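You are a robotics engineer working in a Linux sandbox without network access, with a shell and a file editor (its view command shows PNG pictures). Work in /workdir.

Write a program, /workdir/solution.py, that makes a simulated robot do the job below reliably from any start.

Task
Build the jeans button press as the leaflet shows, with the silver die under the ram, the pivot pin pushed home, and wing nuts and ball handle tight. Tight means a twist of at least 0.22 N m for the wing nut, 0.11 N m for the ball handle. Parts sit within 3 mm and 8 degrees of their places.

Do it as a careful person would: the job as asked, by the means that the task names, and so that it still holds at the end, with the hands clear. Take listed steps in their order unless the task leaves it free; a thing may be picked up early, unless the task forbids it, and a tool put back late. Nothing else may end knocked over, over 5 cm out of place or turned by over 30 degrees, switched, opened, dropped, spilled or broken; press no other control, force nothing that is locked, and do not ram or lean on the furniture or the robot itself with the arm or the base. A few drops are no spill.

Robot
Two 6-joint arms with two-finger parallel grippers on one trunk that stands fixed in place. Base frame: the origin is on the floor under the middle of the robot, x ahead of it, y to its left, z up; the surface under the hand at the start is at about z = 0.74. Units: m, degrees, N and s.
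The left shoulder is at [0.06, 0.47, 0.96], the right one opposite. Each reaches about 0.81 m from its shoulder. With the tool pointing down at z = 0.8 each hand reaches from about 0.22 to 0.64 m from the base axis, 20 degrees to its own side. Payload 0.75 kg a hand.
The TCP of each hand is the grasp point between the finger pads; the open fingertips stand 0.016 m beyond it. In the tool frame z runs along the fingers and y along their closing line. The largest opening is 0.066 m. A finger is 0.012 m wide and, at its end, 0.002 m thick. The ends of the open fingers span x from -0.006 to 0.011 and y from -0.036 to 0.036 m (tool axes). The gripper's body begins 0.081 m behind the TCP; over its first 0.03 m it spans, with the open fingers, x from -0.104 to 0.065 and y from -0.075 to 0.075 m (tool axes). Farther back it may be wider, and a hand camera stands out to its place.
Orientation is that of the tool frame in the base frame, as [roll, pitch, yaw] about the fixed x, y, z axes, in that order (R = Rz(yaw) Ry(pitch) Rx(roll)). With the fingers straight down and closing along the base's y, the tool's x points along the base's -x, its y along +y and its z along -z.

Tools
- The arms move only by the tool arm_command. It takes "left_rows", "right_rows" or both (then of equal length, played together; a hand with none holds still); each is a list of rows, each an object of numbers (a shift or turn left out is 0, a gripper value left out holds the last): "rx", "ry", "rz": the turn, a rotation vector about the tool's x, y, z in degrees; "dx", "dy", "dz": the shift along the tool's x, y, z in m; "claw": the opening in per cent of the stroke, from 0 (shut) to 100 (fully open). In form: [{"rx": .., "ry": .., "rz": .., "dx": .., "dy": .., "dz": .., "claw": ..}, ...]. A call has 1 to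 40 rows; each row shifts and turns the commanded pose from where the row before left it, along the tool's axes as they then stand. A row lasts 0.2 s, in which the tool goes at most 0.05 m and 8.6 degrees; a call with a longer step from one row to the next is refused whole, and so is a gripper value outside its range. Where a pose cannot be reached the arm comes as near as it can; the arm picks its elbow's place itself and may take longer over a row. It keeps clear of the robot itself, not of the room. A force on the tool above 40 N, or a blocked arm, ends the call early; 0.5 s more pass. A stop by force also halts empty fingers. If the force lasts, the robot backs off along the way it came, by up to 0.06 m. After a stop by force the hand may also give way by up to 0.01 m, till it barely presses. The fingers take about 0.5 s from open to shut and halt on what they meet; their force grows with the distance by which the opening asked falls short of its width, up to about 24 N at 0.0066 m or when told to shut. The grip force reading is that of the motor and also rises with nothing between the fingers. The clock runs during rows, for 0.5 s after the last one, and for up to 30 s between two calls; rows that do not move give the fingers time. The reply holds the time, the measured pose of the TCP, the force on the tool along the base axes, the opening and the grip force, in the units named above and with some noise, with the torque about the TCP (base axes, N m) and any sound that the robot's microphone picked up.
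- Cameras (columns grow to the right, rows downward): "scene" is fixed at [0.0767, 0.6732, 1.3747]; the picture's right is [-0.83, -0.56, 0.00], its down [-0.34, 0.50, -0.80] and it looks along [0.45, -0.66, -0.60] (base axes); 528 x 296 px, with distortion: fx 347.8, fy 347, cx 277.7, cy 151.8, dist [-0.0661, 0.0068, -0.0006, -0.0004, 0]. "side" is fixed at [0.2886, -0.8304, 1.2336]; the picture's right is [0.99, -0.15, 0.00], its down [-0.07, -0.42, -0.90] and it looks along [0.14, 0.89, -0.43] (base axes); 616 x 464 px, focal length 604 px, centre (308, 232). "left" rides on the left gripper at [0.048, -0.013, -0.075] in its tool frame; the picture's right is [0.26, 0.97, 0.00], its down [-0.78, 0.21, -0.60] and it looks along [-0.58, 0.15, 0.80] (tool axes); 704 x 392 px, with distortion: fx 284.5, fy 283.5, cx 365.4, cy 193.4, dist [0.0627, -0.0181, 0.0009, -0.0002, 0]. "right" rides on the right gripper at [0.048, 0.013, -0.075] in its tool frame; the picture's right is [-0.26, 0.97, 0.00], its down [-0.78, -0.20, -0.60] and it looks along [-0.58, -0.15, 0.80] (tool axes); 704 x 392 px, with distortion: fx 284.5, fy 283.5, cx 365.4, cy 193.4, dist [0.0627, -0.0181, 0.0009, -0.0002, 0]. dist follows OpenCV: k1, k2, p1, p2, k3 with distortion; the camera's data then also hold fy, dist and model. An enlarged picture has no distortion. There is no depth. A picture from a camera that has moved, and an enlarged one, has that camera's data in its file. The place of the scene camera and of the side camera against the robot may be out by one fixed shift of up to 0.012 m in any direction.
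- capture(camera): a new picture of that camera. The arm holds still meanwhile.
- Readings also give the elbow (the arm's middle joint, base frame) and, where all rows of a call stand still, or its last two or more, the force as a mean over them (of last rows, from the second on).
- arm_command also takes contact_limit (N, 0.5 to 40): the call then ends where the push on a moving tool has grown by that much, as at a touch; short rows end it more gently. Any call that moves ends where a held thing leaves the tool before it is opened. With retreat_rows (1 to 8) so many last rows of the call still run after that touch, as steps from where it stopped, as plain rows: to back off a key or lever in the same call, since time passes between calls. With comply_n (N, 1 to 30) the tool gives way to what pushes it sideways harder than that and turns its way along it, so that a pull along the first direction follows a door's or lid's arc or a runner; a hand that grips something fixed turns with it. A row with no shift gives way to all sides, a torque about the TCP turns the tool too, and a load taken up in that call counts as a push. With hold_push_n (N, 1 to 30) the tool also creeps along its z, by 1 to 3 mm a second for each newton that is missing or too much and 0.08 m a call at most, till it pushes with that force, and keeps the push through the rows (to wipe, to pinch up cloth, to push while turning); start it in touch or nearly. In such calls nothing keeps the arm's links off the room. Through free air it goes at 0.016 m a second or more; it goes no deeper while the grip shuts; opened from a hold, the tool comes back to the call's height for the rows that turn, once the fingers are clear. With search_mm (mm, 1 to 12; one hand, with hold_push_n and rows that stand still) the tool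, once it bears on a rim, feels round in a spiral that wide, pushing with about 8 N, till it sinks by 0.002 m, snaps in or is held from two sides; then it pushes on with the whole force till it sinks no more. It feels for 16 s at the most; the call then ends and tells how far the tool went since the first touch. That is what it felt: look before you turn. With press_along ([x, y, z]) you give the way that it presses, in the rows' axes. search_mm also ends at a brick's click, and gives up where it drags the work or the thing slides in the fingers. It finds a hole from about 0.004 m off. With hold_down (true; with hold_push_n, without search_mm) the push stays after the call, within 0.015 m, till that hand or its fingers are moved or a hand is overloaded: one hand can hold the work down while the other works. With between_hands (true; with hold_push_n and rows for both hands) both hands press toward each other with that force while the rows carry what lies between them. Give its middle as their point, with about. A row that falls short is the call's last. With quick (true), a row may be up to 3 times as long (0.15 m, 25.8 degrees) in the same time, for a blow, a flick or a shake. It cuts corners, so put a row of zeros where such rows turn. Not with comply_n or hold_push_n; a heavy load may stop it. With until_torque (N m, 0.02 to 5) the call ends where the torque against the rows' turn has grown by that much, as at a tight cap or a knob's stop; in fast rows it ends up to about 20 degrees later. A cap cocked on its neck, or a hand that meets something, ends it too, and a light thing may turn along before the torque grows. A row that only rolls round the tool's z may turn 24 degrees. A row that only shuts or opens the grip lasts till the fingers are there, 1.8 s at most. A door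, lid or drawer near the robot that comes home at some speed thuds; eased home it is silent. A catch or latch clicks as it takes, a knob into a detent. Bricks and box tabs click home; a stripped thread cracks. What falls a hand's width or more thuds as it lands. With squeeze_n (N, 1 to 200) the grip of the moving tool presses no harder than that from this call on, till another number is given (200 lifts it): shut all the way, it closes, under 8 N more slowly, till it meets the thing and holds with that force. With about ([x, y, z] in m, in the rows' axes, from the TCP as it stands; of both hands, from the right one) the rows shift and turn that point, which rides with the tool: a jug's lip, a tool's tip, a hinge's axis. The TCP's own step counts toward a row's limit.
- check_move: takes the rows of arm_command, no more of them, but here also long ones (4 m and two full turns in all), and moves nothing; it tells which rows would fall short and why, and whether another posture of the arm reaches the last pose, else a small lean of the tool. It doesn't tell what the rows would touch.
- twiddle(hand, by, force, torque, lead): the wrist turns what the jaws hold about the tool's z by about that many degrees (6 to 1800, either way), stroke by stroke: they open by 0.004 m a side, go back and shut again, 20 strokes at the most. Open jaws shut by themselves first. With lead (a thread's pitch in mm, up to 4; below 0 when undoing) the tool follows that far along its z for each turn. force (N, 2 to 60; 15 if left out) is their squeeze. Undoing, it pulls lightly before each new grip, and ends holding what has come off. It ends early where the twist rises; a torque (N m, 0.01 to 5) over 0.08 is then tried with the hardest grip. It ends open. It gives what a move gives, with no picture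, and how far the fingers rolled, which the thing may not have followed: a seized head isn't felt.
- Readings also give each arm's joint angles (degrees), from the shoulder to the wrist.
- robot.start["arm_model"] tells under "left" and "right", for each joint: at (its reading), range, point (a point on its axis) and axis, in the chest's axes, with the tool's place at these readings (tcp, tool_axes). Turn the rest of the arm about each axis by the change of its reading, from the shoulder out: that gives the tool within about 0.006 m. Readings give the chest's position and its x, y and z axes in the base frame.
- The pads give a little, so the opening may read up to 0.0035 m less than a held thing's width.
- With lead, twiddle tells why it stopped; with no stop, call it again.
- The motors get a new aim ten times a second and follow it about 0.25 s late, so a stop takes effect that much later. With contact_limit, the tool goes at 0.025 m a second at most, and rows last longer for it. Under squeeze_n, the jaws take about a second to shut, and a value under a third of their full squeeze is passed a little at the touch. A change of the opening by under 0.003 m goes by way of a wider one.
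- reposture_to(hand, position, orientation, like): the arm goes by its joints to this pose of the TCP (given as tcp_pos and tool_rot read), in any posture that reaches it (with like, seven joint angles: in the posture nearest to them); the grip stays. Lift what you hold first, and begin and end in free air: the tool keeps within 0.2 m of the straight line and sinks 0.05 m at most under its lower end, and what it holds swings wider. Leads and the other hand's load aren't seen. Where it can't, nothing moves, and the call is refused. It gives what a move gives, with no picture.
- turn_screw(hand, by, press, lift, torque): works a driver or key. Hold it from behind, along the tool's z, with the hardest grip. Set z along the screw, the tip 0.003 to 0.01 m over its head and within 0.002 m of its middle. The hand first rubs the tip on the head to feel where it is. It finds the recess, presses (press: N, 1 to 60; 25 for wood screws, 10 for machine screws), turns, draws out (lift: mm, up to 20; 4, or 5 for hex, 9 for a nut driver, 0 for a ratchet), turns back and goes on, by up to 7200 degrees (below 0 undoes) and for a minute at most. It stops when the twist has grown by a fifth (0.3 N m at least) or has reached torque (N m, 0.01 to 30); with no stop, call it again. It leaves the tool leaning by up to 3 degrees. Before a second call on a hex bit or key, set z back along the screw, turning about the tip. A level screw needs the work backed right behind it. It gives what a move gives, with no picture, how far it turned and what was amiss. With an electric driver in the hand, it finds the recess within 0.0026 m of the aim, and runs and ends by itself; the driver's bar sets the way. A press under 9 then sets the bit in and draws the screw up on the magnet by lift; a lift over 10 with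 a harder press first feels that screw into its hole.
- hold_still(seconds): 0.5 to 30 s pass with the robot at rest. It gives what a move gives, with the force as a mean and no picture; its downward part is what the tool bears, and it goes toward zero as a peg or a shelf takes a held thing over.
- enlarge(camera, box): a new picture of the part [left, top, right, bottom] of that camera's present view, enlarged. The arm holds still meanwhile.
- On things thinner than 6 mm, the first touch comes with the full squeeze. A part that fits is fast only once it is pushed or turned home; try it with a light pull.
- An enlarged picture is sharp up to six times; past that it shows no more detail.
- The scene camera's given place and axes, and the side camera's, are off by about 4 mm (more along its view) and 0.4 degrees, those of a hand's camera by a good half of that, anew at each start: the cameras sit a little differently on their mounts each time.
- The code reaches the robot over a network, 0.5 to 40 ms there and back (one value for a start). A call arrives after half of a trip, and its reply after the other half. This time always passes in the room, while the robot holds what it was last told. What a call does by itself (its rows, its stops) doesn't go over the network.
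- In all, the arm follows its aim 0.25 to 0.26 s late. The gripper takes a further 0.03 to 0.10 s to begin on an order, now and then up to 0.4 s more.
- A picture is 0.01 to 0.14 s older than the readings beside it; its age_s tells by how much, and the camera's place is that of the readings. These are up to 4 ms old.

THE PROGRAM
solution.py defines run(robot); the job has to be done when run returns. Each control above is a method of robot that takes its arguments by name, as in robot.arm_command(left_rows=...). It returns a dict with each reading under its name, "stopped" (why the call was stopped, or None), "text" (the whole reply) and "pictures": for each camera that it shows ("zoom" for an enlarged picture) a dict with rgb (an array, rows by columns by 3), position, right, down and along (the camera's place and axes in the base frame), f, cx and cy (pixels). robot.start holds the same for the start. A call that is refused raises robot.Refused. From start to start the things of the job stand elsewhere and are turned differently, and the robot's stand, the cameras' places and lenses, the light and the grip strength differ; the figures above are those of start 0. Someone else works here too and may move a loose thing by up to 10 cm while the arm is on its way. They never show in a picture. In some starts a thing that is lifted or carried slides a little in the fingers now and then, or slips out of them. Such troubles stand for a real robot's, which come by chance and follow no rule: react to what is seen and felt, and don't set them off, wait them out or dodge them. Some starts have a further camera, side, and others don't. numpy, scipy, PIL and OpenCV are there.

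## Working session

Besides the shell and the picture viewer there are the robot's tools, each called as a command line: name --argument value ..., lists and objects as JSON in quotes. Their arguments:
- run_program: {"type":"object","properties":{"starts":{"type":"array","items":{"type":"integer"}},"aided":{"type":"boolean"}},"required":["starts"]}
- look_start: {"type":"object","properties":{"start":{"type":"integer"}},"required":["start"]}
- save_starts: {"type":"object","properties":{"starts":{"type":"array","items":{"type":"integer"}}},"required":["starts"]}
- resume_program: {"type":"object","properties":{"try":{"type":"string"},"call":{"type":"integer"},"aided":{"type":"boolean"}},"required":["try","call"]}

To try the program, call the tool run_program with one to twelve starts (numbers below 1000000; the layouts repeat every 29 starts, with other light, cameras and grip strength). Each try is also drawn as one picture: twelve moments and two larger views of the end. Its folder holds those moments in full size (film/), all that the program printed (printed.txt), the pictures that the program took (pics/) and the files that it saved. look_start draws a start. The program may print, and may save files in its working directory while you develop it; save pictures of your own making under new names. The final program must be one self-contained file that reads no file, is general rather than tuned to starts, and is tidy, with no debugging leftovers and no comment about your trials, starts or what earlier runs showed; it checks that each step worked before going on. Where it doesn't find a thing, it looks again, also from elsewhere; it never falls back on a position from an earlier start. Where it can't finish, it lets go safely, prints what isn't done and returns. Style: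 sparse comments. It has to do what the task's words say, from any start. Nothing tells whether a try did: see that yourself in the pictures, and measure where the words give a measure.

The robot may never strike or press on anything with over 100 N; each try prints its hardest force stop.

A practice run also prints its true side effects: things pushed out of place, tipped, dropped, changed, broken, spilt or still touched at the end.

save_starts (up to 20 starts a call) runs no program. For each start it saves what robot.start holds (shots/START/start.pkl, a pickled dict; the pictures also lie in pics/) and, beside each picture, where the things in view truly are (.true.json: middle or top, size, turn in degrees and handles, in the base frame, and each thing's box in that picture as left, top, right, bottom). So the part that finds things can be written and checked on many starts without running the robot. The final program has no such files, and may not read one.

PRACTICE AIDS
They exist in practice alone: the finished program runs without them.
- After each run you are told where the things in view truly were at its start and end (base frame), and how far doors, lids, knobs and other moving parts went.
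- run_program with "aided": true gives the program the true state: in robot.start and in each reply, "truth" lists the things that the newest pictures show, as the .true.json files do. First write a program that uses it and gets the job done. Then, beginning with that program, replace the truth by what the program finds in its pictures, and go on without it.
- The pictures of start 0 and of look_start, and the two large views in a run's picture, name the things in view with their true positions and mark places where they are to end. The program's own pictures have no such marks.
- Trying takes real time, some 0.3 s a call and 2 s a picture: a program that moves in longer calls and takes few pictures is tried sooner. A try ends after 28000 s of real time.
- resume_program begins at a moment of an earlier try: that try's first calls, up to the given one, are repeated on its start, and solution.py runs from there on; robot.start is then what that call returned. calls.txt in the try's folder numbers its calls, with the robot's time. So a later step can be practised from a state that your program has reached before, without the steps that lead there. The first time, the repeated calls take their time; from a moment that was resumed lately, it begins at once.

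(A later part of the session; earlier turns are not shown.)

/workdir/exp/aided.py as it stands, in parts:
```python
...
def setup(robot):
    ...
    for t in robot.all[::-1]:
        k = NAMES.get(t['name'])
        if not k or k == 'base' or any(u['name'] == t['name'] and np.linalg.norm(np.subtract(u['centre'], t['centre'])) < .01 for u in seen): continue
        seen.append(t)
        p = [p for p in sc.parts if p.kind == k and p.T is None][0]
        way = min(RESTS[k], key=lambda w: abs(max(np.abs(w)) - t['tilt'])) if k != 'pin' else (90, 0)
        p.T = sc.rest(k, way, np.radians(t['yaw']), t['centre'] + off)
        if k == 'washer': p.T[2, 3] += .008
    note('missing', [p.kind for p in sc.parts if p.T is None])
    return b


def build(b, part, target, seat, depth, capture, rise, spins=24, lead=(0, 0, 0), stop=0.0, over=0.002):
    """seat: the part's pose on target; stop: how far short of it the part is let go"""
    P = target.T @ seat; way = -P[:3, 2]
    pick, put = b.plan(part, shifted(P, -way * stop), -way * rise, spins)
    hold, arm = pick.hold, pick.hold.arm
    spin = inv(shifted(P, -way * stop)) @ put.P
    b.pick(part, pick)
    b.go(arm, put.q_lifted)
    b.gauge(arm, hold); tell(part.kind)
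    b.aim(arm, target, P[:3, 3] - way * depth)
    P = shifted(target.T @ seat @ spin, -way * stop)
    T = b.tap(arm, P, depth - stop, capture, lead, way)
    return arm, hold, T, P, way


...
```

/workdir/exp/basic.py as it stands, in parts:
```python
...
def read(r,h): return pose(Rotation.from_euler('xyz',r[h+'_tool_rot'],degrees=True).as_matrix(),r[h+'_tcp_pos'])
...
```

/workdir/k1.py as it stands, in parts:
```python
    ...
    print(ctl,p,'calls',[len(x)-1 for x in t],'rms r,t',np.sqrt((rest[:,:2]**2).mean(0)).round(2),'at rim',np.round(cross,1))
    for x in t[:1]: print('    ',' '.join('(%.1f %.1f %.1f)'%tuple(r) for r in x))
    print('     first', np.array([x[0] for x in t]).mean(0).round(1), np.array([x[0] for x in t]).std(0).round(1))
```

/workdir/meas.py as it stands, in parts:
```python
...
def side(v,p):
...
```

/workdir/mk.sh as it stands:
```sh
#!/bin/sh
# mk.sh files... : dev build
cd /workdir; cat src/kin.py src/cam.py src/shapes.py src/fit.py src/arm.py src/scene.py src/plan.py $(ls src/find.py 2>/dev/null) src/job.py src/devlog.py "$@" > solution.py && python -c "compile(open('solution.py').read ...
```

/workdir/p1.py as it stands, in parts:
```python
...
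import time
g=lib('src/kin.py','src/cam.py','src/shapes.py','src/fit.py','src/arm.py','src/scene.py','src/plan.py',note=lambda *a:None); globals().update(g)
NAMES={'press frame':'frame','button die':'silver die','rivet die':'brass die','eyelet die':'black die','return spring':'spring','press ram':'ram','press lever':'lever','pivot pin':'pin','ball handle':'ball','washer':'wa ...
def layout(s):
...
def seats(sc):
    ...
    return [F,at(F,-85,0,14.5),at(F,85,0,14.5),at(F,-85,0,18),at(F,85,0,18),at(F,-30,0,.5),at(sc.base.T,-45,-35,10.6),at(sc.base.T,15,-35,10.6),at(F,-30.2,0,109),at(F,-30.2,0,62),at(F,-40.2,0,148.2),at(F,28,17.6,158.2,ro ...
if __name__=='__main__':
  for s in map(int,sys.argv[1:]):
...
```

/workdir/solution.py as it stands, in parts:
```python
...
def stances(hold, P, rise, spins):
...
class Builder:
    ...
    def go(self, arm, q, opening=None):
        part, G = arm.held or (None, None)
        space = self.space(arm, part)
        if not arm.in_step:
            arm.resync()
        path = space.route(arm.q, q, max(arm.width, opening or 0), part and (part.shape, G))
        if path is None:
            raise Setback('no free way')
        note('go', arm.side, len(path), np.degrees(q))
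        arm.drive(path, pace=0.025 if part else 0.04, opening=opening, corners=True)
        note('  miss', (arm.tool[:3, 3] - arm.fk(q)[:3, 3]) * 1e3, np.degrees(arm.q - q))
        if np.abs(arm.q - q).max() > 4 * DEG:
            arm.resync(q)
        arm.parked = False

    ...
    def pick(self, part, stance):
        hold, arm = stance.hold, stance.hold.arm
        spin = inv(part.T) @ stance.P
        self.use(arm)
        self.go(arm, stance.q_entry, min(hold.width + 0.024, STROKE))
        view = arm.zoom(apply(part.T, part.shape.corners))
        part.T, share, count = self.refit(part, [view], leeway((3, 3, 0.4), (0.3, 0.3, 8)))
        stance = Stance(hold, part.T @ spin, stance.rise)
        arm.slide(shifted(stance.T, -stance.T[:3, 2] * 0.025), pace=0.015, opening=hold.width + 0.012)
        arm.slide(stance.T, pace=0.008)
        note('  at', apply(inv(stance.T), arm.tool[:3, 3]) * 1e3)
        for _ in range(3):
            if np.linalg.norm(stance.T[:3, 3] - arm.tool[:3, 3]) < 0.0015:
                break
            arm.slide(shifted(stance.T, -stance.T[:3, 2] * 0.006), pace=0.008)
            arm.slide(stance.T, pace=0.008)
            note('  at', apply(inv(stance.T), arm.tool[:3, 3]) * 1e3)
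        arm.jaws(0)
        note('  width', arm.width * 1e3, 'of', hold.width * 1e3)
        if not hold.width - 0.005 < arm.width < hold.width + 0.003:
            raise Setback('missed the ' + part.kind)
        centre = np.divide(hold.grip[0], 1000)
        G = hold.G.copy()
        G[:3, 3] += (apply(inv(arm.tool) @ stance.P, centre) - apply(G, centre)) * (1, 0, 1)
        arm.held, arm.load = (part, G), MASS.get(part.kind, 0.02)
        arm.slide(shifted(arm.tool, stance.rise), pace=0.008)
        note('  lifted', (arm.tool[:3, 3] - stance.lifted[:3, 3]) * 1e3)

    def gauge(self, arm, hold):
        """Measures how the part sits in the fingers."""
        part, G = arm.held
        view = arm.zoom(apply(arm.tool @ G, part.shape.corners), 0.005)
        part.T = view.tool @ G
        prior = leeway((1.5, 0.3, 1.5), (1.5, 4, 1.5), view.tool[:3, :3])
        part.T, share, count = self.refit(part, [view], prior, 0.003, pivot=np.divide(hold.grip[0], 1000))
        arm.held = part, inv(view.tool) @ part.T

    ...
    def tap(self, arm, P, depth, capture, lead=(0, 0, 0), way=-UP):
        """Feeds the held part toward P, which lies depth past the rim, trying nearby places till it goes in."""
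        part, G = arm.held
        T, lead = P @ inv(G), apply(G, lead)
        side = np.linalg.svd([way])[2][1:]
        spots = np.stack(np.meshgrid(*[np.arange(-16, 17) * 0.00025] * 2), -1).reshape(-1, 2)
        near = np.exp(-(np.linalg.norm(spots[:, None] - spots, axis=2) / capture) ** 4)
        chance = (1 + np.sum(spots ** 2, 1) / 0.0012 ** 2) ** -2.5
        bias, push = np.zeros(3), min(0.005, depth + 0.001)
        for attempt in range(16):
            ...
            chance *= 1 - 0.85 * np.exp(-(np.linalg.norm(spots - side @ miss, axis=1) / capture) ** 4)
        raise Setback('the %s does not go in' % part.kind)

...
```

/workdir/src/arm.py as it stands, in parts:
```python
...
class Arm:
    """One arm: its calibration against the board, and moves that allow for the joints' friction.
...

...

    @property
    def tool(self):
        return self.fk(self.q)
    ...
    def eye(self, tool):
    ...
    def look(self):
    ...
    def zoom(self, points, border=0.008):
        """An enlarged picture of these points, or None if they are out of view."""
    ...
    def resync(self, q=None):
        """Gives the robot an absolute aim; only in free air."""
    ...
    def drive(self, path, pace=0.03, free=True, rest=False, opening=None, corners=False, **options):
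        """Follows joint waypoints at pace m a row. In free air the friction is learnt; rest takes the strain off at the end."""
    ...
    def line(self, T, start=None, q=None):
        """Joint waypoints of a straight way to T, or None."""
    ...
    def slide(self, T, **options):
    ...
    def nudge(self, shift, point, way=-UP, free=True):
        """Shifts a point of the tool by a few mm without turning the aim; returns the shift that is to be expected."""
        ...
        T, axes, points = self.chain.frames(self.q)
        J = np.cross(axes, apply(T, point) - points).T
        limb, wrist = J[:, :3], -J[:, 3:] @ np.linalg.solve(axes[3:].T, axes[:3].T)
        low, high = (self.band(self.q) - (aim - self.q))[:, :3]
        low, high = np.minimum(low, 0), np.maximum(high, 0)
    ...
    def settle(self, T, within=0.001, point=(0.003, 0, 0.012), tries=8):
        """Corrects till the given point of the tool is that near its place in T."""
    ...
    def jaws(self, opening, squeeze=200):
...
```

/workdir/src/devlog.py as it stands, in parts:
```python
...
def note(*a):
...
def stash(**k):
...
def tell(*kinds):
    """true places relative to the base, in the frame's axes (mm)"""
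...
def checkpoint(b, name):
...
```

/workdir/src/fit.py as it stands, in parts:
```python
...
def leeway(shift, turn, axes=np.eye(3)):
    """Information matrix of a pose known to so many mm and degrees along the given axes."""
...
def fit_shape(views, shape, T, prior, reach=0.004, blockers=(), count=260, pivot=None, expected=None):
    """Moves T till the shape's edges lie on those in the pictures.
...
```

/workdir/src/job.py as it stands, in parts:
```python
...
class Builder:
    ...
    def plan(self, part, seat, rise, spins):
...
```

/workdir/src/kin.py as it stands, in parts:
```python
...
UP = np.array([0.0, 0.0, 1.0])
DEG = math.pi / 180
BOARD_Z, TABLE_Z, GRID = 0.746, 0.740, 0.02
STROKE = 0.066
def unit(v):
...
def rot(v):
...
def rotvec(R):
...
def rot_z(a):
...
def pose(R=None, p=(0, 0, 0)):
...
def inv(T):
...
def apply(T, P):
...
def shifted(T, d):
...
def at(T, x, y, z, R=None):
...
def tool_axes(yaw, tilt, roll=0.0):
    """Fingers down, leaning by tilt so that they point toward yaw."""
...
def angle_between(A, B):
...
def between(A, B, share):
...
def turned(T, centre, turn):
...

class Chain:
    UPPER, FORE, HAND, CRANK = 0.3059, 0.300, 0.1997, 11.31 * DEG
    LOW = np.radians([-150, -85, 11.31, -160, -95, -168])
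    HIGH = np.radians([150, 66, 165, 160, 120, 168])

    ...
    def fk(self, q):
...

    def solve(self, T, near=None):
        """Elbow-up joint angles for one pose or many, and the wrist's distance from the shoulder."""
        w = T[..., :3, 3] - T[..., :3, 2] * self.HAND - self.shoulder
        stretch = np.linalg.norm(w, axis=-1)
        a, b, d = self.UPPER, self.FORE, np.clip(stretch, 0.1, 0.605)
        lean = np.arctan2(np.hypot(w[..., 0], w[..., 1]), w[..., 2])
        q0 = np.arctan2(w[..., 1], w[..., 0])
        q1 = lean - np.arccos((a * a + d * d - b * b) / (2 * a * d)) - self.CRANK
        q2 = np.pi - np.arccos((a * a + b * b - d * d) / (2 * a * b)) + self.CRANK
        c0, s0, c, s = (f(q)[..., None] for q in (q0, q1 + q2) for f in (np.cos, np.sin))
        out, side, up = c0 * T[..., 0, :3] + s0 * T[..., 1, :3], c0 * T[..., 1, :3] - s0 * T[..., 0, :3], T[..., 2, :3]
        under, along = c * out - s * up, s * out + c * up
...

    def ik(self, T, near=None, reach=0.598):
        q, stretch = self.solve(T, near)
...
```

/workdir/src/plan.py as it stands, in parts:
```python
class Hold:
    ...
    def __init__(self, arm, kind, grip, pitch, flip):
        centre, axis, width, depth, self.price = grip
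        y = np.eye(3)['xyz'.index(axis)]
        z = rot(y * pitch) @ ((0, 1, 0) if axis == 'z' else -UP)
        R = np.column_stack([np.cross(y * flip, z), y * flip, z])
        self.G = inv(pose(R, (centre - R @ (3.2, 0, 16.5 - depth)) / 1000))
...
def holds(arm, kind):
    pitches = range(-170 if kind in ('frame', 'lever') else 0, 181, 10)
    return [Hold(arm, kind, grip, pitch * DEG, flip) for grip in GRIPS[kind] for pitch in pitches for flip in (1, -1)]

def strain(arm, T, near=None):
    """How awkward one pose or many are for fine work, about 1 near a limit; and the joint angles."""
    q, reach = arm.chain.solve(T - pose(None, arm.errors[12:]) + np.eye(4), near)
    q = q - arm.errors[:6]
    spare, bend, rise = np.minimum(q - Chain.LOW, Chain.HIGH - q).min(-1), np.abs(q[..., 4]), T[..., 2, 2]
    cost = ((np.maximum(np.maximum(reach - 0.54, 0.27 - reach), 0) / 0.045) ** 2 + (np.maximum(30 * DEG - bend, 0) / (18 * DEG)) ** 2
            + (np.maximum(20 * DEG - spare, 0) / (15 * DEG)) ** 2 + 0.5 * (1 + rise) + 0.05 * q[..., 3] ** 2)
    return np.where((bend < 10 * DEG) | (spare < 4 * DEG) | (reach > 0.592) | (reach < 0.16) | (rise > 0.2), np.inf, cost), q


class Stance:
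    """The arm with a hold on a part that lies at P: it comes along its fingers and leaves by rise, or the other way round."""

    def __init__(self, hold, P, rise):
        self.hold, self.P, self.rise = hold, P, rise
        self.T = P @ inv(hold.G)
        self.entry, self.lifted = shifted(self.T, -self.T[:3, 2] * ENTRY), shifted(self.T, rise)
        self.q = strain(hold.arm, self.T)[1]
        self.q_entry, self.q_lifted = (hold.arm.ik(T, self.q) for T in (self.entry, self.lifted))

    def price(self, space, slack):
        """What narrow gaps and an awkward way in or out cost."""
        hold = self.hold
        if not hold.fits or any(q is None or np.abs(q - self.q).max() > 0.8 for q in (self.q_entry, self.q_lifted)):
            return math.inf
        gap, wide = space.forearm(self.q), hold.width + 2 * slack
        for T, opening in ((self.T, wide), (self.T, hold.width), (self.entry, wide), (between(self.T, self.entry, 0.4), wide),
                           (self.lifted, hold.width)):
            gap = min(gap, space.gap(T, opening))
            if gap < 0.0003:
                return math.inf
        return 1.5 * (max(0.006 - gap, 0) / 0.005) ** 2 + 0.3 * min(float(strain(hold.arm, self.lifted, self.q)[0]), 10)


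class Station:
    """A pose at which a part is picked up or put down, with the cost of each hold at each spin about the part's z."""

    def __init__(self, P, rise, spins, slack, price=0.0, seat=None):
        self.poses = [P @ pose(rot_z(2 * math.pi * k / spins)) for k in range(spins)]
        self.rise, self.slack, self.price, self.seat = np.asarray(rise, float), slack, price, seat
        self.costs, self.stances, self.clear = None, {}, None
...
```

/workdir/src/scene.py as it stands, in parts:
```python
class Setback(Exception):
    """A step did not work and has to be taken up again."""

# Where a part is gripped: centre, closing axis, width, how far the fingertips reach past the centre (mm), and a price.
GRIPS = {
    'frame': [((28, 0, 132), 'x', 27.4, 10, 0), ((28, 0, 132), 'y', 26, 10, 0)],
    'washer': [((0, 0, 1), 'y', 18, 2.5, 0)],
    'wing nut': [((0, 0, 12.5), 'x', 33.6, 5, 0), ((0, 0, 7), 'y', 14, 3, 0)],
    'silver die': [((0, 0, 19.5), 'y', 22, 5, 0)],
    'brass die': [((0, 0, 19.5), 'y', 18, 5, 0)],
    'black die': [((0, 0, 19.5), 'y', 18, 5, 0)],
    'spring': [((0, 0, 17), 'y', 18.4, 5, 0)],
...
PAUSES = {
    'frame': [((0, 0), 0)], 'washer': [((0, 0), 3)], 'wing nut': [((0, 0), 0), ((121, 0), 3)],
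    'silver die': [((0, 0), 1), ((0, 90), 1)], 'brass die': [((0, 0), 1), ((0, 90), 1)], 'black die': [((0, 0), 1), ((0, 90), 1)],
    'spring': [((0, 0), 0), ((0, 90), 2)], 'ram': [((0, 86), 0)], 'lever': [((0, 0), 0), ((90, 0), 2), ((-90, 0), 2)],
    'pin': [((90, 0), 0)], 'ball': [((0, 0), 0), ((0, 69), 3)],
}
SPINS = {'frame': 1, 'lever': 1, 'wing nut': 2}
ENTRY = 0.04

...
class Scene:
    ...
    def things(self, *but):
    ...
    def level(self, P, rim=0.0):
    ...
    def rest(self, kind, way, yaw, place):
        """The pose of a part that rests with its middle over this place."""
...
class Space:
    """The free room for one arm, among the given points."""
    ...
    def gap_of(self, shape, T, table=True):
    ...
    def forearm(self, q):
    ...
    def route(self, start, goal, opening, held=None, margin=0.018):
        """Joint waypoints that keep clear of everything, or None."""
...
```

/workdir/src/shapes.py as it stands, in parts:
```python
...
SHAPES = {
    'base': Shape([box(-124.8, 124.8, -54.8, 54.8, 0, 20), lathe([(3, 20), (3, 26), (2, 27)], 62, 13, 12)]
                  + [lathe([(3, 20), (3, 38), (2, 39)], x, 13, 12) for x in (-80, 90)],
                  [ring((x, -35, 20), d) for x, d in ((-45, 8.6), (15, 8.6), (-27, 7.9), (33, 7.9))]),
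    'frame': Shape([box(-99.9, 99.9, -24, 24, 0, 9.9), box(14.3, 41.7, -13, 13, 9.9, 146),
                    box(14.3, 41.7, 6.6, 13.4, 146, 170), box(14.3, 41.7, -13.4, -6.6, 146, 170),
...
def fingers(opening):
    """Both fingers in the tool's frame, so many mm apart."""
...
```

```bash
cd /workdir && python - <<'EOF'
s=open('src/kin.py').read()
s=s.replace("LOW = np.radians([-150, -85, 11.31, -160, -95, -168])","LOW = np.radians([-150, -95, 11.31, -172, -103, -173])").replace("HIGH = np.radians([150, 66, 165, 160, 120, 168])","HIGH = np.radians([150, 70, 170, 172, 124, 173])")
a=s.index("    def ik(self, T")
s=s[:a].rstrip()+'\n'
open('src/kin.py','w').write(s)
s=open('src/arm.py').read()
a=s.index("    def ik(self, T"); b=s.index("    @property\n    def tool")
s=s[:a]+'''    def solve(self, T, near=None):
        """Joint readings for one pose or many, the stretch of the arm, and how far the joints are from their limits."""
        q, stretch = self.chain.solve(pose(None, -self.errors[12:]) @ T, near)
        q = q - self.errors[:6]
        return q, stretch, np.minimum(q - Chain.LOW, Chain.HIGH - q).min(-1)

    def ik(self, T, near=None, reach=0.6):
        q, stretch, spare = self.solve(T, near)
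        return q if 0.15 < stretch < reach and spare > 0 else None

'''+s[b:]
s=s.replace('''        J = np.cross(axes, apply(T, point) - points).T
        limb, wrist = J[:, :3], -J[:, 3:] @ np.linalg.solve(axes[3:].T, axes[:3].T)
''','''        limb, wrist = np.cross(axes, apply(T, point) - points)[:3].T, np.cross(apply(T, point) - points[3], axes[:3]).T
''')
open('src/arm.py','w').write(s)

s=open('src/plan.py').read()
a=s.index("def strain(")
s=s[:a]+'''def strain(arm, T, near=None):
    """How awkward one pose or many are for fine work; about 1 near a limit."""
    q, stretch, spare = arm.solve(T, near)
    bend, rise = np.abs(q[..., 4]), T[..., 2, 2]
    cost = ((np.maximum(np.maximum(stretch - 0.54, 0.27 - stretch), 0) / 0.045) ** 2 + (np.maximum(30 * DEG - bend, 0) / (18 * DEG)) ** 2
            + (np.maximum(14 * DEG - spare, 0) / (10 * DEG)) ** 2 + 0.5 * (1 + rise) + 0.05 * q[..., 3] ** 2)
    return np.where((bend < 5 * DEG) | (spare < 1 * DEG) | (stretch > 0.595) | (stretch < 0.16) | (rise > 0.2), np.inf, cost)


class Stance:
    """The arm with a hold on a part that lies at P: it comes along its fingers and leaves by rise, or the other way round."""

    def __init__(self, hold, P, rise, slack):
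        self.hold, self.P, self.rise, self.opening = hold, P, rise, hold.width + 2 * slack
        self.T = P @ inv(hold.G)
        self.entry, self.lifted = shifted(self.T, -self.T[:3, 2] * ENTRY), shifted(self.T, rise)
        self.q = hold.arm.solve(self.T)[0]
        self.q_entry, self.q_lifted = (hold.arm.ik(T, self.q) for T in (self.entry, self.lifted))

    def widen(self, lying):
        """Opens the fingers so far that they pass a part that lies askew; False if they cannot."""
        own = apply(inv(self.T) @ lying, SHAPES[self.hold.kind].skin)
        while self.opening < STROKE - 0.002:
            if min(fingers(round(self.opening * 1000)).gap(own + (0, 0, back)).min() for back in (0, 0.008, 0.02)) > 0.003:
                return True
            self.opening += 0.003
        return False

    def price(self, space):
        """What narrow gaps and an awkward way in or out cost."""
        hold = self.hold
        if not hold.fits or any(q is None or np.abs(q - self.q).max() > 0.8 for q in (self.q_entry, self.q_lifted)):
            return math.inf
        gap = space.forearm(self.q)
        for T, opening in ((self.T, self.opening), (self.T, hold.width), (self.entry, self.opening),
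                           (between(self.T, self.entry, 0.4), self.opening), (self.lifted, hold.width)):
            gap = min(gap, space.gap(T, opening))
            if gap < 0.0003:
                return math.inf
        return 1.5 * (max(0.006 - gap, 0) / 0.005) ** 2 + 0.3 * min(float(strain(hold.arm, self.lifted, self.q)), 10)


class Station:
    """A place where a part is picked up or put down: the poses that will do, and the cost of each hold on each."""

    def __init__(self, P, rise, spins, slack, price=0.0, seat=None):
        self.P, self.rise, self.slack, self.price, self.seat = P, np.asarray(rise, float), slack, price, seat
        self.poses = [P @ pose(rot_z(2 * math.pi * k / spins)) for k in range(spins)]
        self.prices, self.plain = [0.0] * spins, spins
        self.stances = {}

    def loosen(self, kind):
        """Adds grips that are a little high, and for the lever those that turn it as the fingers shut."""
        for height in (0.0015, 0.003):
            self.poses += [shifted(P, UP * height) for P in self.poses[:self.plain]]
            self.prices += [0.8 + 500 * height] * self.plain
        if kind == 'lever':
            centre = apply(self.P, np.divide(GRIPS[kind][0][0], 1000))
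            for yaw, roll in itertools.product((0, -15, 15, -25, 25, -35, 35, -45, 45), (0, -8, 8, -16, 16, -24, 24)):
                self.poses.append(shifted(turned(turned(self.P, centre, self.P[:3, 0] * roll * DEG), centre, UP * yaw * DEG), UP * abs(roll) * 1e-4))
                self.prices.append(1 + (yaw / 25) ** 2 + (roll / 14) ** 2)
        return self

    def rate(self, grips, spaces):
        self.spaces, self.costs = spaces, []
        for arm, group in itertools.groupby(grips, lambda hold: hold.arm):
            group = list(group)
            T = np.array(self.poses)[None] @ np.array([inv(hold.G) for hold in group])[:, None]
            cost = strain(arm, T) + np.array([hold.price for hold in group])[:, None] + self.prices
            lowest = (T[..., 2, :3] @ np.array([hold.corners.T for hold in group])).min(-1) + T[..., 2, 3]
            cost[lowest < spaces[arm].scene.level(self.P[:3, 3])] = np.inf
            if self.seat:
                ray = T[..., :3, :3] @ unit((0, 0, 0.012) - arm.lens[:3, 3])
                cost += 0.8 * (1 - np.abs(ray @ unit(self.rise)))
            self.costs.append(cost)
        self.costs = np.vstack(self.costs)
        return self

    def check(self, grips, h):
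        """Checks the cheapest pose for a hold against the room; returns its stance if that had been done before."""
        k, hold = int(self.costs[h].argmin()), grips[h]
        if (h, k) in self.stances:
            return self.stances[h, k]
        space = self.spaces[hold.arm]
        stance = self.stances[h, k] = Stance(hold, self.poses[k], self.rise, self.slack)
        if k >= 3 * self.plain and not (stance.widen(self.P) and space.gap_of(SHAPES[hold.kind], stance.P, False) > 0.004):
            self.costs[h, k] = math.inf
        else:
            self.costs[h, k] += stance.price(space)
        if self.seat and self.costs[h, k] < math.inf:
            self.costs[h, k] += self.seat(stance, space)
        return None


def cheapest_chain(stations, grips, fewest, most):
    """The cost of the best way from the first station to the last in so many legs, and its first pick and put."""
    least = np.array([station.costs.min(1) for station in stations])
    prices, last = np.array([station.price for station in stations]), len(stations) - 1
    while True:
        spent, layers = np.r_[0, np.full(last, np.inf)], []
        for legs in range(1, most + 1):
            picked = spent[:, None] + least
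            put = picked.min(0) + least + prices[:, None]
            layers.append((put[last].min() if legs >= fewest else math.inf, picked.argmin(0), put.argmin(1)))
            spent = np.r_[np.inf, put[1:last].min(1), np.inf]
        count = int(np.argmin([layer[0] for layer in layers]))
        if layers[count][0] == math.inf:
            return math.inf, None, None
        chain, k = [], last
        for _, source, hold in layers[count::-1]:
            chain += [(k, hold[k]), (source[hold[k]], hold[k])]
            k = chain[-1][0]
        for k, h in chain[:1] + chain[:0:-1]:
            if stations[k].check(grips, h) is None:
                least[k, h] = stations[k].costs[h].min()
                break
        else:
            return (layers[count][0], *(stations[k].check(grips, h) for k, h in chain[:-3:-1]))


def free_stations(scene, kind, space):
    """Stations on free parts of the board at which a part can be put down to be gripped anew."""
    x0, y0 = scene.board.T[:2, 3]
    found = []
    for xs, ys in itertools.product(((-0.17, -0.14, -0.11), (-0.08, -0.04, 0, 0.04), (0.09, 0.12)),
                                    ((-0.26, -0.23, -0.2, -0.17), (-0.12, -0.09, -0.06), (-0.03, 0, 0.03), (0.06, 0.09, 0.12),
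                                     (0.17, 0.2, 0.23, 0.26))):
        room, place = max((np.linalg.norm(space.points[:, :2] - (x0 + x, y0 + y), axis=1).min(), (x0 + x, y0 + y)) for x in xs for y in ys)
        if room < 0.024:
            continue
        for way, price in PAUSES[kind]:
            count = 1 if way == (0, 0) and kind not in SPINS else 18
            for yaw in np.arange(count) * 2 * math.pi / count:
                P = scene.rest(kind, way, yaw, place)
                if np.all(scene.level(apply(P, SHAPES[kind].corners), -0.005) == BOARD_Z) and space.gap_of(SHAPES[kind], P, False) > 0.012:
                    found.append(Station(P, UP * LIFT, SPINS.get(kind, 12 if count > 1 else 24), 0.005, 2.5 + price + 0.02 / room))
    return found


def plan_transfer(scene, arms, part, goal, coming=None):
    """The first pick and put on a part's way to the goal station, and whether that put is the last.

    With coming, the points of what is yet to be built: the move that gets the part out from behind it, or None if it can stay.
    """
    points = scene.points(part)
    now = {arm: Space(scene, arm, points) for arm in arms}
    later = now if coming is None else {arm: Space(scene, arm, np.vstack([points, coming])) for arm in arms}
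    grips = [hold for arm in arms for hold in holds(arm, part.kind)]

    def start(spaces):
        return Station(part.T, UP * LIFT, SPINS.get(part.kind, 24), 0.005).loosen(part.kind).rate(grips, spaces)

    first = start(later)
    cost, pick, put = cheapest_chain([first, goal.rate(grips, later)], grips, 1, 1)
    if cost > 5.5:
        pauses = [station.rate(grips, later) for station in free_stations(scene, part.kind, later[arms[0]])]
        cost, pick, put = cheapest_chain([first] + pauses + [goal], grips, 1, 3)
        if coming is not None:
            sooner, pick, put = cheapest_chain([start(now)] + pauses + [goal], grips, 2, 3)
            note('stage?', part.kind, cost, sooner)
            if sooner < cost - 0.2:
                return pick, put, False
    if coming is not None:
        return None
    if pick is None:
        raise Setback('no way to grip the ' + part.kind)
    note('plan', part.kind, pick.hold.arm.side, pick.hold.grip[:2], round(pick.hold.pitch / DEG), pick.hold.flip, cost, put in goal.stances.values())
    return pick, put, put in goal.stances.values()
'''
s=s.replace('''        y = np.eye(3)['xyz'.index(axis)]
        z = rot(y * pitch) @ ((0, 1, 0) if axis == 'z' else -UP)
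''','''        y = unit(axis)
        z = rot(y * pitch) @ ((0, 1, 0) if y[2] else -UP)
''').replace("range(-170 if kind in ('frame', 'lever') else 0, 181, 10)","range(-170 if kind in ('frame', 'lever') else 0, 181, 10)")
open('src/plan.py','w').write(s)
s=open('src/scene.py').read()
s=s.replace("'x'","X").replace("'y'","Y").replace("'z'","Z").replace("# Where a part is gripped","X, Y, Z = (1, 0, 0), (0, 1, 0), (0, 0, 1)\n# Where a part is gripped").replace("ENTRY = 0.04","ENTRY, LIFT = 0.04, 0.03")
s=s.replace("((0, 0, 7), Y, 14, 3, 0)],","((0, 0, 7), Y, 14, 3, 0), ((0, 0, 7), (1, 2, 0), 14, 3, 2), ((0, 0, 7), (-1, 2, 0), 14, 3, 2)],")
open('src/scene.py','w').write(s)
s=open('p1.py').read()
a=s.index("if __name__")
s=s[:a]+'''def goal(p,S):
    rise={'frame':.03,'ram':.085,'silver die':.018,'lever':.033,'pin':.04}.get(p.kind,.02)
    return Station(S,S[:3,2]*rise,1 if p.kind in('frame','lever') else 24,.003,seat=lambda *a:0)
def say(p,pick):
    h=pick.hold; sk=np.degrees(np.arccos(np.clip(pick.P[:3,2]@p.T[:3,2],-1,1))), np.degrees(angle_between(pick.P,p.T))
    return f'{h.arm.side[0]}{GRIPS[p.kind].index(h.grip)}:{round(h.pitch/DEG)}{"+" if h.flip>0 else "-"}'+(f'(sk{sk[0]:.0f},{sk[1]:.0f})' if p.kind=='lever' and sk[1]>1 else '')
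if __name__=='__main__':
  for s in map(int,sys.argv[1:]):
    sc,arms=layout(s); t=time.time(); line=[]
    if s==7: sc.parts[2].T=shifted(sc.parts[1].T,(0,-.05,0))
    for a in (1,3):
        if all(p.T is not None for p in sc.parts[a:a+2]): sc.parts[a:a+2]=sorted(sc.parts[a:a+2],key=lambda p:-p.T[1,3])
    SS=seats(sc)
    for k,(p,S) in list(enumerate(zip(sc.parts,SS)))[1:]:
        if p.T is None: continue
        r=plan_transfer(sc,arms,p,goal(p,S),np.vstack([apply(T,o.shape.skin) for o,T in list(zip(sc.parts,SS))[:k]]))
        if r: line.append('STAGE '+p.kind[:5]+':'+say(p,r[0])); p.T=r[1].P
    for p,S in zip(sc.parts,SS):
        if p.T is None: line.append(p.kind+':?'); continue
        txt=p.kind[:3]+':'
        for leg in range(4):
            try: pick,put,last=plan_transfer(sc,arms,p,goal(p,S))
            except Setback: txt+='NONE'; break
            txt+=say(p,pick)
            p.T=put.P
            if last: break
        if leg or 'NONE' in txt or 'sk' in txt: line.append(txt)
        p.T=S if p.kind not in('washer','wing nut') else shifted(S,[0,0,-.005])
    print(s,' '.join(line),round(time.time()-t,1),flush=True)
'''
open('p1.py','w').write(s)
EOF
export OMP_NUM_THREADS=1 OPENBLAS_NUM_THREADS=1; (timeout 550 python p1.py 0 1 2 3 4 5 6 7 8 9 > tmp/a.txt 2>&1 &  timeout 550 python p1.py 10 11 12 13 14 15 16 17 18 19 > tmp/b.txt 2>&1; wait); cat tmp/a.txt tmp/b.txt
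```

```text
0 STAGE wing :l0:40- 5.5
1 lev:NONE 5.3
2  4.5
3  7.7
4 STAGE lever:r0:0-(sk24,24) 8.3
5 STAGE black:r0:50- bra:l0:110+l0:40+ 8.9
6 fra:r0:-30-r0:60+ bal:r0:10-l0:20+ 4.7
7 bal:r0:130-l0:20+ 8.8
8 STAGE wing :r0:30+ STAGE silve:l0:50- 7.9
9 STAGE wing :l0:40+ bla:l0:90-r0:50+ lev:r0:40+(sk0,15) 7.2
10 fra:r1:-50-r0:50+ 4.4
11 STAGE sprin:r0:40+ 5.7
12 fra:r1:10-r1:70+ lev:l0:-10-(sk8,17) 6.5
13  4.3
14  3.9
15 fra:r1:10-r1:70+ win:NONE lev:l0:-10-(sk8,8) 8.2
16  4.6
17 bra:l0:90+l0:40+ 9.6
18 lev:r0:50-(sk0,25) 3.9
19 fra:r0:-10-r0:40+ 4.2
```

```bash
cd /workdir && cat > p2.py <<'EOF'
from p1 import *
for s,idx in ((1,10),(15,4)):
    sc,arms=layout(s)
    for a in (1,3): sc.parts[a:a+2]=sorted(sc.parts[a:a+2],key=lambda p:-p.T[1,3])
    p=sc.parts[idx]; pts=sc.points(p); spaces={a:Space(sc,a,pts) for a in arms}
    grips=[h for a in arms for h in holds(a,p.kind)]
    st=Station(p.T,UP*.03,SPINS.get(p.kind,24),.005).loosen(p.kind).rate(grips,spaces)
    print(s,p.kind,p.centre,p.T[:3,:3].round(2).tolist(),np.isfinite(st.costs).sum())
    for h,k in list(zip(*np.nonzero(np.isfinite(st.costs))))[:14]:
        S=Stance(grips[h],st.poses[k],st.rise,.005); sp=spaces[grips[h].arm]
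        print('  ',grips[h].arm.side,grips[h].grip[:2],round(grips[h].pitch/DEG),grips[h].flip,k,round(st.costs[h,k],1),'fits',grips[h].fits,S.widen(p.T) if k>=3*st.plain else '',round(S.opening,3),round(sp.gap(S.T,S.opening)*1e3,1),S.q_entry is None,S.q_lifted is None,np.degrees(S.q).round(),round(sp.gap_of(p.shape,S.P,False),3))
EOF
python p2.py
```

```text
1 lever [ 0.647  -0.057   0.7559] [[0.39, 0.92, 0.0], [-0.92, 0.39, 0.0], [0.0, 0.0, 1.0]] 16
   right ((10, 0, 12), (0, 1, 0)) 30 1 44 8.6 fits True True 0.034 -0.1 False False [ 32.  68.  39.  11.  36. 121.] 0.037
   right ((10, 0, 12), (0, 1, 0)) 30 1 58 9.6 fits True True 0.046 -2.5 False False [ 34.  67.  41.  -2.  34. 141.] 0.025
   right ((10, 0, 12), (0, 1, 0)) 30 -1 58 10.1 fits True True 0.046 -2.5 False False [ 35.  69.  38.  -2.  36. -38.] 0.025
   right ((10, 0, 12), (0, 1, 0)) 40 1 44 7.7 fits True True 0.034 -0.3 False False [30. 66. 48. 36. 28. 96.] 0.037
   right ((10, 0, 12), (0, 1, 0)) 40 1 56 7.6 fits True True 0.046 -0.6 False False [ 30.  67.  45.  27.  30. 118.] 0.027
   right ((10, 0, 12), (0, 1, 0)) 40 1 58 8.7 fits True True 0.046 -3.1 False False [ 32.  64.  52.  21.  20. 118.] 0.025
   right ((10, 0, 12), (0, 1, 0)) 40 -1 44 7.8 fits True True 0.034 -0.3 False False [ 30.  66.  47.  35.  28. -82.] 0.037
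   right ((10, 0, 12), (0, 1, 0)) 40 -1 56 7.9 fits True True 0.046 -0.6 False False [ 31.  67.  43.  25.  31. -60.] 0.027
   right ((10, 0, 12), (0, 1, 0)) 40 -1 58 8.7 fits True True 0.046 -2.7 False False [ 32.  64.  51.  19.  21. -60.] 0.025
   right ((10, 0, 12), (0, 1, 0)) 50 1 54 7.1 fits True False 0.067 -11.2 False False [27. 68. 46. 54. 33. 97.] 0.029
   right ((10, 0, 12), (0, 1, 0)) 50 1 56 7.2 fits True True 0.055 -12.5 False False [28. 66. 52. 59. 24. 86.] 0.027
   right ((10, 0, 12), (0, 1, 0)) 50 -1 44 7.8 fits True True 0.037 -3.4 False False [  27.   67.   51.   64.   28. -111.] 0.037
   right ((10, 0, 12), (0, 1, 0)) 50 -1 54 7.2 fits True False 0.067 -2.9 False False [ 27.  69.  45.  52.  33. -81.] 0.029
   right ((10, 0, 12), (0, 1, 0)) 50 -1 56 7.2 fits True True 0.055 -5.6 False False [ 29.  66.  52.  57.  25. -92.] 0.027
15 wing nut [ 0.303      -0.232       0.74618043] [[-1.0, 0.04, 0.07], [0.09, 0.51, 0.85], [0.0, 0.86, -0.52]] 16
   right ((0, 0, 12.5), (1, 0, 0)) 90 1 5 2.4 fits True  0.044 0.1 False False [ 54.  39. 101. -17.  69. 159.] 1
   right ((0, 0, 12.5), (1, 0, 0)) 90 -1 5 2.4 fits True  0.044 0.2 False False [ 54.  40. 100. -16.  69. -21.] 1
   right ((0, 0, 12.5), (1, 0, 0)) 100 1 5 2.3 fits True  0.044 0.6 False False [ 51.  33. 108. -14.  57. 156.] 1
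   right ((0, 0, 12.5), (1, 0, 0)) 100 -1 5 2.3 fits True  0.044 0.6 False False [ 52.  34. 107. -13.  58. -24.] 1
   right ((0, 0, 12.5), (1, 0, 0)) 110 1 5 2.3 fits True  0.044 1.2 False False [ 48.  28. 116.  -9.  46. 150.] 1
   right ((0, 0, 12.5), (1, 0, 0)) 110 -1 5 2.3 fits True  0.044 1.2 False False [ 49.  29. 114.  -9.  46. -29.] 1
   right ((0, 0, 12.5), (1, 0, 0)) 120 1 3 1.6 fits True  0.044 0.6 False False [ 45.  25. 122.  -1.  34. 141.] 1
   right ((0, 0, 12.5), (1, 0, 0)) 120 1 5 2.3 fits True  0.044 2.1 False False [ 45.  24. 122.  -1.  34. 141.] 1
   right ((0, 0, 12.5), (1, 0, 0)) 120 -1 3 1.6 fits True  0.044 0.6 False False [ 46.  25. 121.  -1.  35. -39.] 1
   right ((0, 0, 12.5), (1, 0, 0)) 120 -1 5 2.3 fits True  0.044 2.1 False False [ 46.  25. 121.  -1.  35. -39.] 1
   right ((0, 0, 12.5), (1, 0, 0)) 130 1 5 2.4 fits True  0.044 1.4 False False [ 41.  22. 128.  16.  24. 122.] 1
   right ((0, 0, 12.5), (1, 0, 0)) 130 -1 5 2.4 fits True  0.044 1.4 False False [ 41.  22. 127.  15.  25. -57.] 1
   right ((0, 0, 12.5), (1, 0, 0)) 140 1 5 2.8 fits True  0.044 0.7 False False [ 36.  21. 134.  50.  19.  84.] 1
   right ((0, 0, 12.5), (1, 0, 0)) 140 -1 5 2.7 fits True  0.044 0.7 False False [ 37.  21. 133.  48.  19. -93.] 1
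```

```bash
cd /workdir && python - <<'EOF'
s=open('src/plan.py').read()
s=s.replace('''    def loosen(self, kind):
        """Adds grips that are a little high, and for the lever those that turn it as the fingers shut."""
''','''    def loosen(self, askew=False):
        """Adds grips that are a little high; with askew also those that turn the lever as the fingers shut."""
''')
a=s.index("        if kind == 'lever':\n            centre"); b=s.index("    def rate(self")
s=s[:a]+'''        centre = apply(self.P, np.divide(GRIPS['lever'][0][0], 1000))
        for yaw, roll, height in itertools.product((0, -15, 15, -25, 25, -35, 35, -45, 45) * askew, (0, -8, 8, -16, 16, -24, 24), (0, 2)):
            P = turned(turned(self.P, centre, self.P[:3, 0] * roll * DEG), centre, UP * yaw * DEG)
            self.poses.append(shifted(P, UP * (height + abs(roll) / 10) / 1000))
            self.prices.append(1 + (yaw / 25) ** 2 + (roll / 14) ** 2 + height)
        return self

'''+s[b:]
s=s.replace(".loosen(part.kind).rate",".loosen(part.kind == 'lever').rate")
s=s.replace('''                    found.append(Station(P, UP * LIFT, SPINS.get(kind, 12 if count > 1 else 24), 0.005, 2.5 + price + 0.02 / room))
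''','''                    station = Station(P, UP * LIFT, SPINS.get(kind, 12 if count > 1 else 24), 0.005, 2.5 + price + 0.02 / room)
                    found.append(station.loosen() if price > 2 else station)
''')
open('src/plan.py','w').write(s)
EOF
export OMP_NUM_THREADS=1 OPENBLAS_NUM_THREADS=1; python p1.py 1 4 7 15
```

```text
1 STAGE lever:r0:40-(sk24,42) 5.9
4 STAGE lever:r0:0-(sk24,24) 9.5
7 bal:r0:130-l0:20+ 9.5
15 fra:r1:10-r1:70+ win:NONE lev:l0:-10-(sk8,8) 8.6
```

```bash
cd /workdir && sed -i "s/'wing nut': \[((0, 0), 0), ((121, 0), 3)\],/'wing nut': [((0, 0), 0), ((121, 0), 3), ((22, 0), 2)],/" src/scene.py && export OMP_NUM_THREADS=1 OPENBLAS_NUM_THREADS=1; python p1.py 15
cat > src/job.py <<'EOF'


MASS = {'frame': 0.35, 'ram': 0.1, 'lever': 0.1}
PARK = (0.24, 0.52, 1.05)


class Seat:
    """Where a part belongs on its target (mm), how deep it goes past the rim, and how far off it still finds its way in."""

    def __init__(self, kind, target, place, depth, capture, short=0.0, lead=(0, 0, 0), R=None):
        self.kind, self.target, self.local = kind, target, at(np.eye(4), *place, R)
        self.depth, self.capture, self.short, self.lead = depth / 1000, capture / 1000, short / 1000, np.divide(lead, 1000)
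        self.part = None

    @property
    def P(self):
        return self.target.T @ self.local

    @property
    def way(self):
        return -self.P[:3, 2]

    def station(self, judge=lambda stance, space: 0.0):
        spins = 1 if SPINS.get(self.kind) == 1 else 24
        return Station(shifted(self.P, -self.way * self.short), -self.way * (self.depth - self.short + 0.012), spins, 0.003, seat=judge)


class Builder:
    def __init__(self, robot):
        self.robot = robot
        self.arms = [Arm(robot, side) for side in ('left', 'right')]
        self.scene = scene = Scene()
        base, frame, lever = scene.base, scene.frame, scene.parts[10]
        self.seats = (
            [Seat('frame', base, (5, 13, 20), 19, 1.3)]
            + [Seat('washer', base, (x, 13, 29.9), 9.1, 1.6, 4.5) for x in (-80, 90)]
            + [Seat('wing nut', base, (x, 13, 31.9), 7.1, 1.4, 5) for x in (-80, 90)]
            + [Seat('silver die', frame, (-30, 0, 0.5), 9.4, 1.2), Seat('brass die', base, (-45, -35, 10.6), 9.4, 1.2),
               Seat('black die', base, (15, -35, 10.6), 9.4, 1.2), Seat('spring', frame, (-30.2, 0, 109), 6, 1.8),
               Seat('ram', frame, (-30.2, 0, 60.3), 74, 1.8), Seat('lever', frame, (-40.2, 0, 148.2), 21.8, 0.9, lead=(68, 0, 0)),
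               Seat('pin', frame, (28, 17.6, 158.2), 31, 1.4, R=rot([math.pi / 2, 0, 0])), Seat('ball', lever, (-72, 0, 7.7), 8.3, 1.4, 6)])

    def space(self, arm, *but):
        return Space(self.scene, arm, self.scene.points(*but))

    def go(self, arm, q, opening=None):
        part, G = arm.held or (None, None)
        space = self.space(arm, part)
        if not arm.in_step:
            arm.resync()
        path = space.route(arm.q, q, max(arm.width, opening or 0), part and (part.shape, G))
        if path is None:
            stash(noway=(arm.side, arm.q, q, arm.width, opening, part and (part.kind, G)), errors=arm.errors, parts=[(p.kind, p.T) for p in self.scene.things(part)])
            raise Setback('no free way')
        note('go', arm.side, len(path), np.degrees(q))
        arm.parked = False
        arm.drive(path, pace=0.025 if part else 0.04, opening=opening, corners=True)
        if np.abs(arm.q - q).max() > 4 * DEG:
            note('  MISS', (arm.tool[:3, 3] - arm.fk(q)[:3, 3]) * 1e3, np.degrees(arm.q - q))
            if np.linalg.norm(arm.tool[:3, 3] - arm.fk(q)[:3, 3]) > 0.01:
                arm.resync(q)

    def parking(self, arm):
        return arm.ik(pose(tool_axes(0.3 * arm.sign, 0), np.multiply(PARK, (1, arm.sign, 1))))

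    def use(self, arm):
        for other in self.arms:
            if other is not arm and not other.parked:
                self.go(other, self.parking(other))
                other.parked = True

    def blockers(self, part, eye):
        found, ray = [], part.centre - eye
        for other in self.scene.things(part):
            share = np.clip((other.centre - eye) @ ray / (ray @ ray), 0, 1)
            if np.linalg.norm(other.centre - eye - share * ray) < other.shape.radius + part.shape.radius:
                found.append((other.shape, other.T, -0.0002))
        return found

    def refit(self, part, views, prior, reach=0.004, **options):
        views = [view for view in views if view]
        T, share, count = fit_shape(views, part.shape, part.T, prior, reach, self.blockers(part, views[0].T[:3, 3]), **options)
        pivot = options.get('pivot', part.shape.middle)
        note('  fit', part.kind, (apply(T, pivot) - apply(part.T, pivot)) * 1e3, np.degrees(rotvec(T[:3, :3] @ part.T[:3, :3].T)), share, count)
        stash(kind=part.kind, T0=part.T, T=T, views=[(v.T, v.n) for v in views])
        return T, share, count

    def pick(self, part, stance):
        hold, arm = stance.hold, stance.hold.arm
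        self.use(arm)
        self.go(arm, stance.q_entry, min(max(hold.width + 0.024, stance.opening), STROKE))
        offset = inv(part.T) @ stance.P
        view = arm.zoom(apply(part.T, part.shape.corners))
        part.T, share, count = self.refit(part, [view], leeway((3, 3, 0.4), (0.3, 0.3, 8)))
        if part.kind not in SPINS:
            part.T = matched(part.T, stance.P @ inv(offset))
        P = part.T @ offset
        T = P @ inv(hold.G)
        self.reach(arm, T, stance.opening)
        arm.jaws(0)
        note('  width', arm.width * 1e3, 'of', hold.width * 1e3, 'off', apply(inv(T), arm.tool[:3, 3]) * 1e3)
        if not hold.width - 0.005 < arm.width < hold.width + 0.003:
            raise Setback('missed the ' + part.kind)
        slip = apply(inv(arm.tool), apply(part.T, apply(offset, hold.centre) * 0 + hold.centre)) - apply(hold.G, hold.centre)
        slip = apply(inv(arm.tool), apply(part.T @ pose(offset[:3, :3]) if part.kind != 'lever' else part.T, hold.centre)) - apply(hold.G, hold.centre)
        arm.held, arm.load = (part, shifted(hold.G, slip * (1, 0, 1))), MASS.get(part.kind, 0.02)
        arm.slide(shifted(arm.tool, stance.rise), pace=0.008)

    def reach(self, arm, T, opening):
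        """Brings the open fingers round a part."""
        arm.slide(shifted(T, -T[:3, 2] * 0.02), pace=0.015, opening=opening)
        arm.slide(shifted(T, -T[:3, 2] * 0.002), pace=0.006)
        arm.settle(T)

    def gauge(self, arm, hold, around=0.005):
        """Measures how the part sits in the fingers."""
        part, G = arm.held
        view = arm.zoom(apply(arm.tool @ G, part.shape.corners), around)
        part.T = view.tool @ G
        prior = leeway((1.5, 0.3, 1.5), (1.5, 4, 1.5), view.tool[:3, :3])
        part.T, share, count = self.refit(part, [view], prior, 0.003, pivot=hold.centre)
        arm.held = part, inv(view.tool) @ part.T
        return view

    def aim(self, arm, target, point):
        """Measures where the target lies as this arm sees it."""
        whole, near, pivot = arm.look(), arm.zoom([point], 0.03), apply(inv(target.T), point)
        target.T = self.refit(target, [whole], leeway((3, 3, 0.7), (0.2, 0.2, 2)), 0.007, count=400, pivot=pivot)[0]
        target.T, share, count = self.refit(target, [whole, near], leeway((1, 1, 0.7), (0.2, 0.2, 1)), 0.0015, count=500, pivot=pivot)

    def feed(self, arm, seat, P, sure=0.0025):
        """Feeds the held part in past the rim, trying nearby places till it goes in; returns the place that worked."""
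        way, G = seat.way, arm.held[1]
        point, side = apply(G, seat.lead), np.linalg.svd([way])[2][1:]
        rim = apply(P, seat.lead) - way * seat.depth
        spots = np.stack(np.meshgrid(*[np.arange(-12, 13) * 0.0003] * 2), -1).reshape(-1, 2)
        near = np.exp(-(np.linalg.norm(spots[:, None] - spots, axis=2) / seat.capture) ** 4)
        chance = (1 + np.sum(spots ** 2, 1) / 0.001 ** 2) ** -2.5
        for attempt in range(8):
            offset = spots[np.argmax(near @ chance)] @ side
            T = shifted(P @ inv(G), offset - way * seat.depth)
            if attempt:
                arm.slide(shifted(arm.tool, -way * 0.008), pace=0.008)
            arm.slide(shifted(T, -way * 0.004), pace=0.004)
            owed, trace = 0.0, []
            for _ in range(16):
                miss = rim + offset - apply(arm.tool, point)
                gap, aside = miss @ way, side @ miss @ side
                trace.append('(%.1f %.1f %.1f)' % (*(side @ miss * 1e3), gap * 1e3))
                if gap < -sure or (owed > 0.0028 and gap < 0.003):
                    break
                step = 0.0013 if np.linalg.norm(aside) < 0.5 * seat.capture or gap < -0.001 else np.clip(gap - 0.0015, 0.0003, 0.001)
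                before = apply(arm.tool, point)
                due = arm.nudge(aside * 0.8 + way * step, point, way, gap > 0.002)
                owed = max(0.0, owed + (due - apply(arm.tool, point) + before) @ way)
            note('  feed', side @ offset * 1e3, ' '.join(trace), 'owed', owed * 1e3)
            if gap < -sure:
                return shifted(P, offset)
            chance *= 1 - 0.85 * np.exp(-(np.linalg.norm(spots - side @ (offset - aside), axis=1) / seat.capture) ** 4)
        raise Setback('the %s does not go in' % seat.kind)

    def press(self, arm, P, way, lead=(0, 0, 0), beyond=0.0015, force=0.003):
        """Moves the held part on toward P till it is there or stuck; returns how far it is short."""
        point, owed, trace = apply(arm.held[1], lead), 0.0, []
        for _ in range(40):
            before = apply(arm.tool, point)
            miss = apply(P, lead) - before
            gap = miss @ way
            trace.append('%.1f/%.1f' % (gap * 1e3, np.linalg.norm(miss - way * gap) * 1e3))
            if gap < 0.0005 - beyond or owed > force:
                break
            due = arm.nudge(0.6 * (miss - way * gap) + way * np.clip(0.6 * gap, 0.0015, 0.006), point, way, False)
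            owed = max(0.0, owed + (due - apply(arm.tool, point) + before) @ way)
        note('  press', ' '.join(trace), 'owed', owed * 1e3)
        return gap

    def release(self, arm, opening):
        part, G = arm.held
        part.T, arm.held, arm.load = arm.tool @ G, None, 0.0
        arm.jaws(opening)
        arm.slide(shifted(arm.tool, -arm.tool[:3, 2] * ENTRY), pace=0.012)

    def put_down(self, part, stance):
        hold, arm = stance.hold, stance.hold.arm
        self.go(arm, stance.q_lifted)
        self.gauge(arm, hold)
        G = arm.held[1]
        P = stance.P if part.kind in SPINS else matched(stance.P, arm.tool @ G)
        arm.slide(shifted(P @ inv(G), UP * 0.004), pace=0.006)
        self.press(arm, P, -UP, hold.centre, 0.001, 0.002)
        self.release(arm, stance.opening)
        part.T = P
        part.T = self.refit(part, [arm.zoom(apply(P, part.shape.corners))], leeway((3, 3, 0.4), (0.3, 0.3, 8)))[0]

    def fetch(self, part, seat, judge=lambda stance, space: 0.0):
        """Brings the part to just before its seat; returns the stance there and the pose to go to."""
        for _ in range(5):
            pick, put, last = plan_transfer(self.scene, self.arms, part, seat.station(judge))
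            self.pick(part, pick)
            if last:
                break
            self.put_down(part, put)
        arm = put.hold.arm
        self.go(arm, put.q_lifted)
        self.gauge(arm, put.hold)
        self.aim(arm, seat.target, apply(seat.P, seat.lead) - seat.way * seat.depth)
        return put, seat.P if SPINS.get(part.kind) == 1 else matched(seat.P, part.T)

    def insert(self, part, seat):
        put, P = self.fetch(part, seat)
        arm = put.hold.arm
        P = self.feed(arm, seat, P)
        self.press(arm, shifted(P, -seat.way * seat.short), seat.way, seat.lead, 0 if seat.short else 0.0015)
        self.release(arm, put.opening)
        part.T = matched(seat.P, P) if part.kind not in SPINS else seat.P
        part.T, share, count = self.refit(part, [arm.zoom(apply(part.T, part.shape.corners), 0.01)], leeway(1, 1), 0.003)
        tell(part.kind)
EOF
python - <<'EOF'
s=open('/workdir/src/kin.py').read()
s=s.replace('''class Chain:''','''def matched(T, other):
    """T, spun about its own z to be as like the other pose as it can."""
    M = T[:3, :3].T @ other[:3, :3]
    return T @ pose(rot_z(math.atan2(M[1, 0] - M[0, 1], M[0, 0] + M[1, 1])))


class Chain:''')
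open('/workdir/src/kin.py','w').write(s)
s=open('/workdir/src/job.py').read()
a=s.index("        slip = apply(inv(arm.tool), apply(part.T, apply"); b=s.index("        arm.held, arm.load = (part, shifted")
s=s[:a]+'''        lying = part.T if part.kind == 'lever' else matched(part.T, P)
        slip = apply(inv(arm.tool) @ lying, hold.centre) - apply(hold.G, hold.centre)
'''+s[b:]
open('/workdir/src/job.py','w').write(s)
s=open('/workdir/exp/aided.py').read()
a=s.index("def build(b")
s=s[:a].rstrip()+'\n'
s=s.replace("    note('missing'","""    for a in (1, 3):
        if all(p.T is not None for p in sc.parts[a:a + 2]): sc.parts[a:a + 2] = sorted(sc.parts[a:a + 2], key=lambda p: -p.T[1, 3])
    note('missing'""")
open('/workdir/exp/aided.py','w').write(s)
EOF
cat > exp/e12.py <<'EOF'


def main(robot):
    b = setup(robot); sc = b.scene
    checkpoint(b, 'survey')
    y = round(robot.known['press base']['centre'][1], 2)
    order = [0, 1, 2] if y in (-0.12, 0.08) else [0, 8, 9, 10] if y == -0.02 else [0, 5, 6, 7]
    for k in order:
        note('=====', sc.parts[k].kind)
        b.insert(sc.parts[k], b.seats[k])
        checkpoint(b, str(k))
EOF
./mk.sh exp/aided.py exp/e12.py
```

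```text
15 fra:r1:10-r1:70+ win:NONE lev:l0:-10-(sk8,8) 11.5
```

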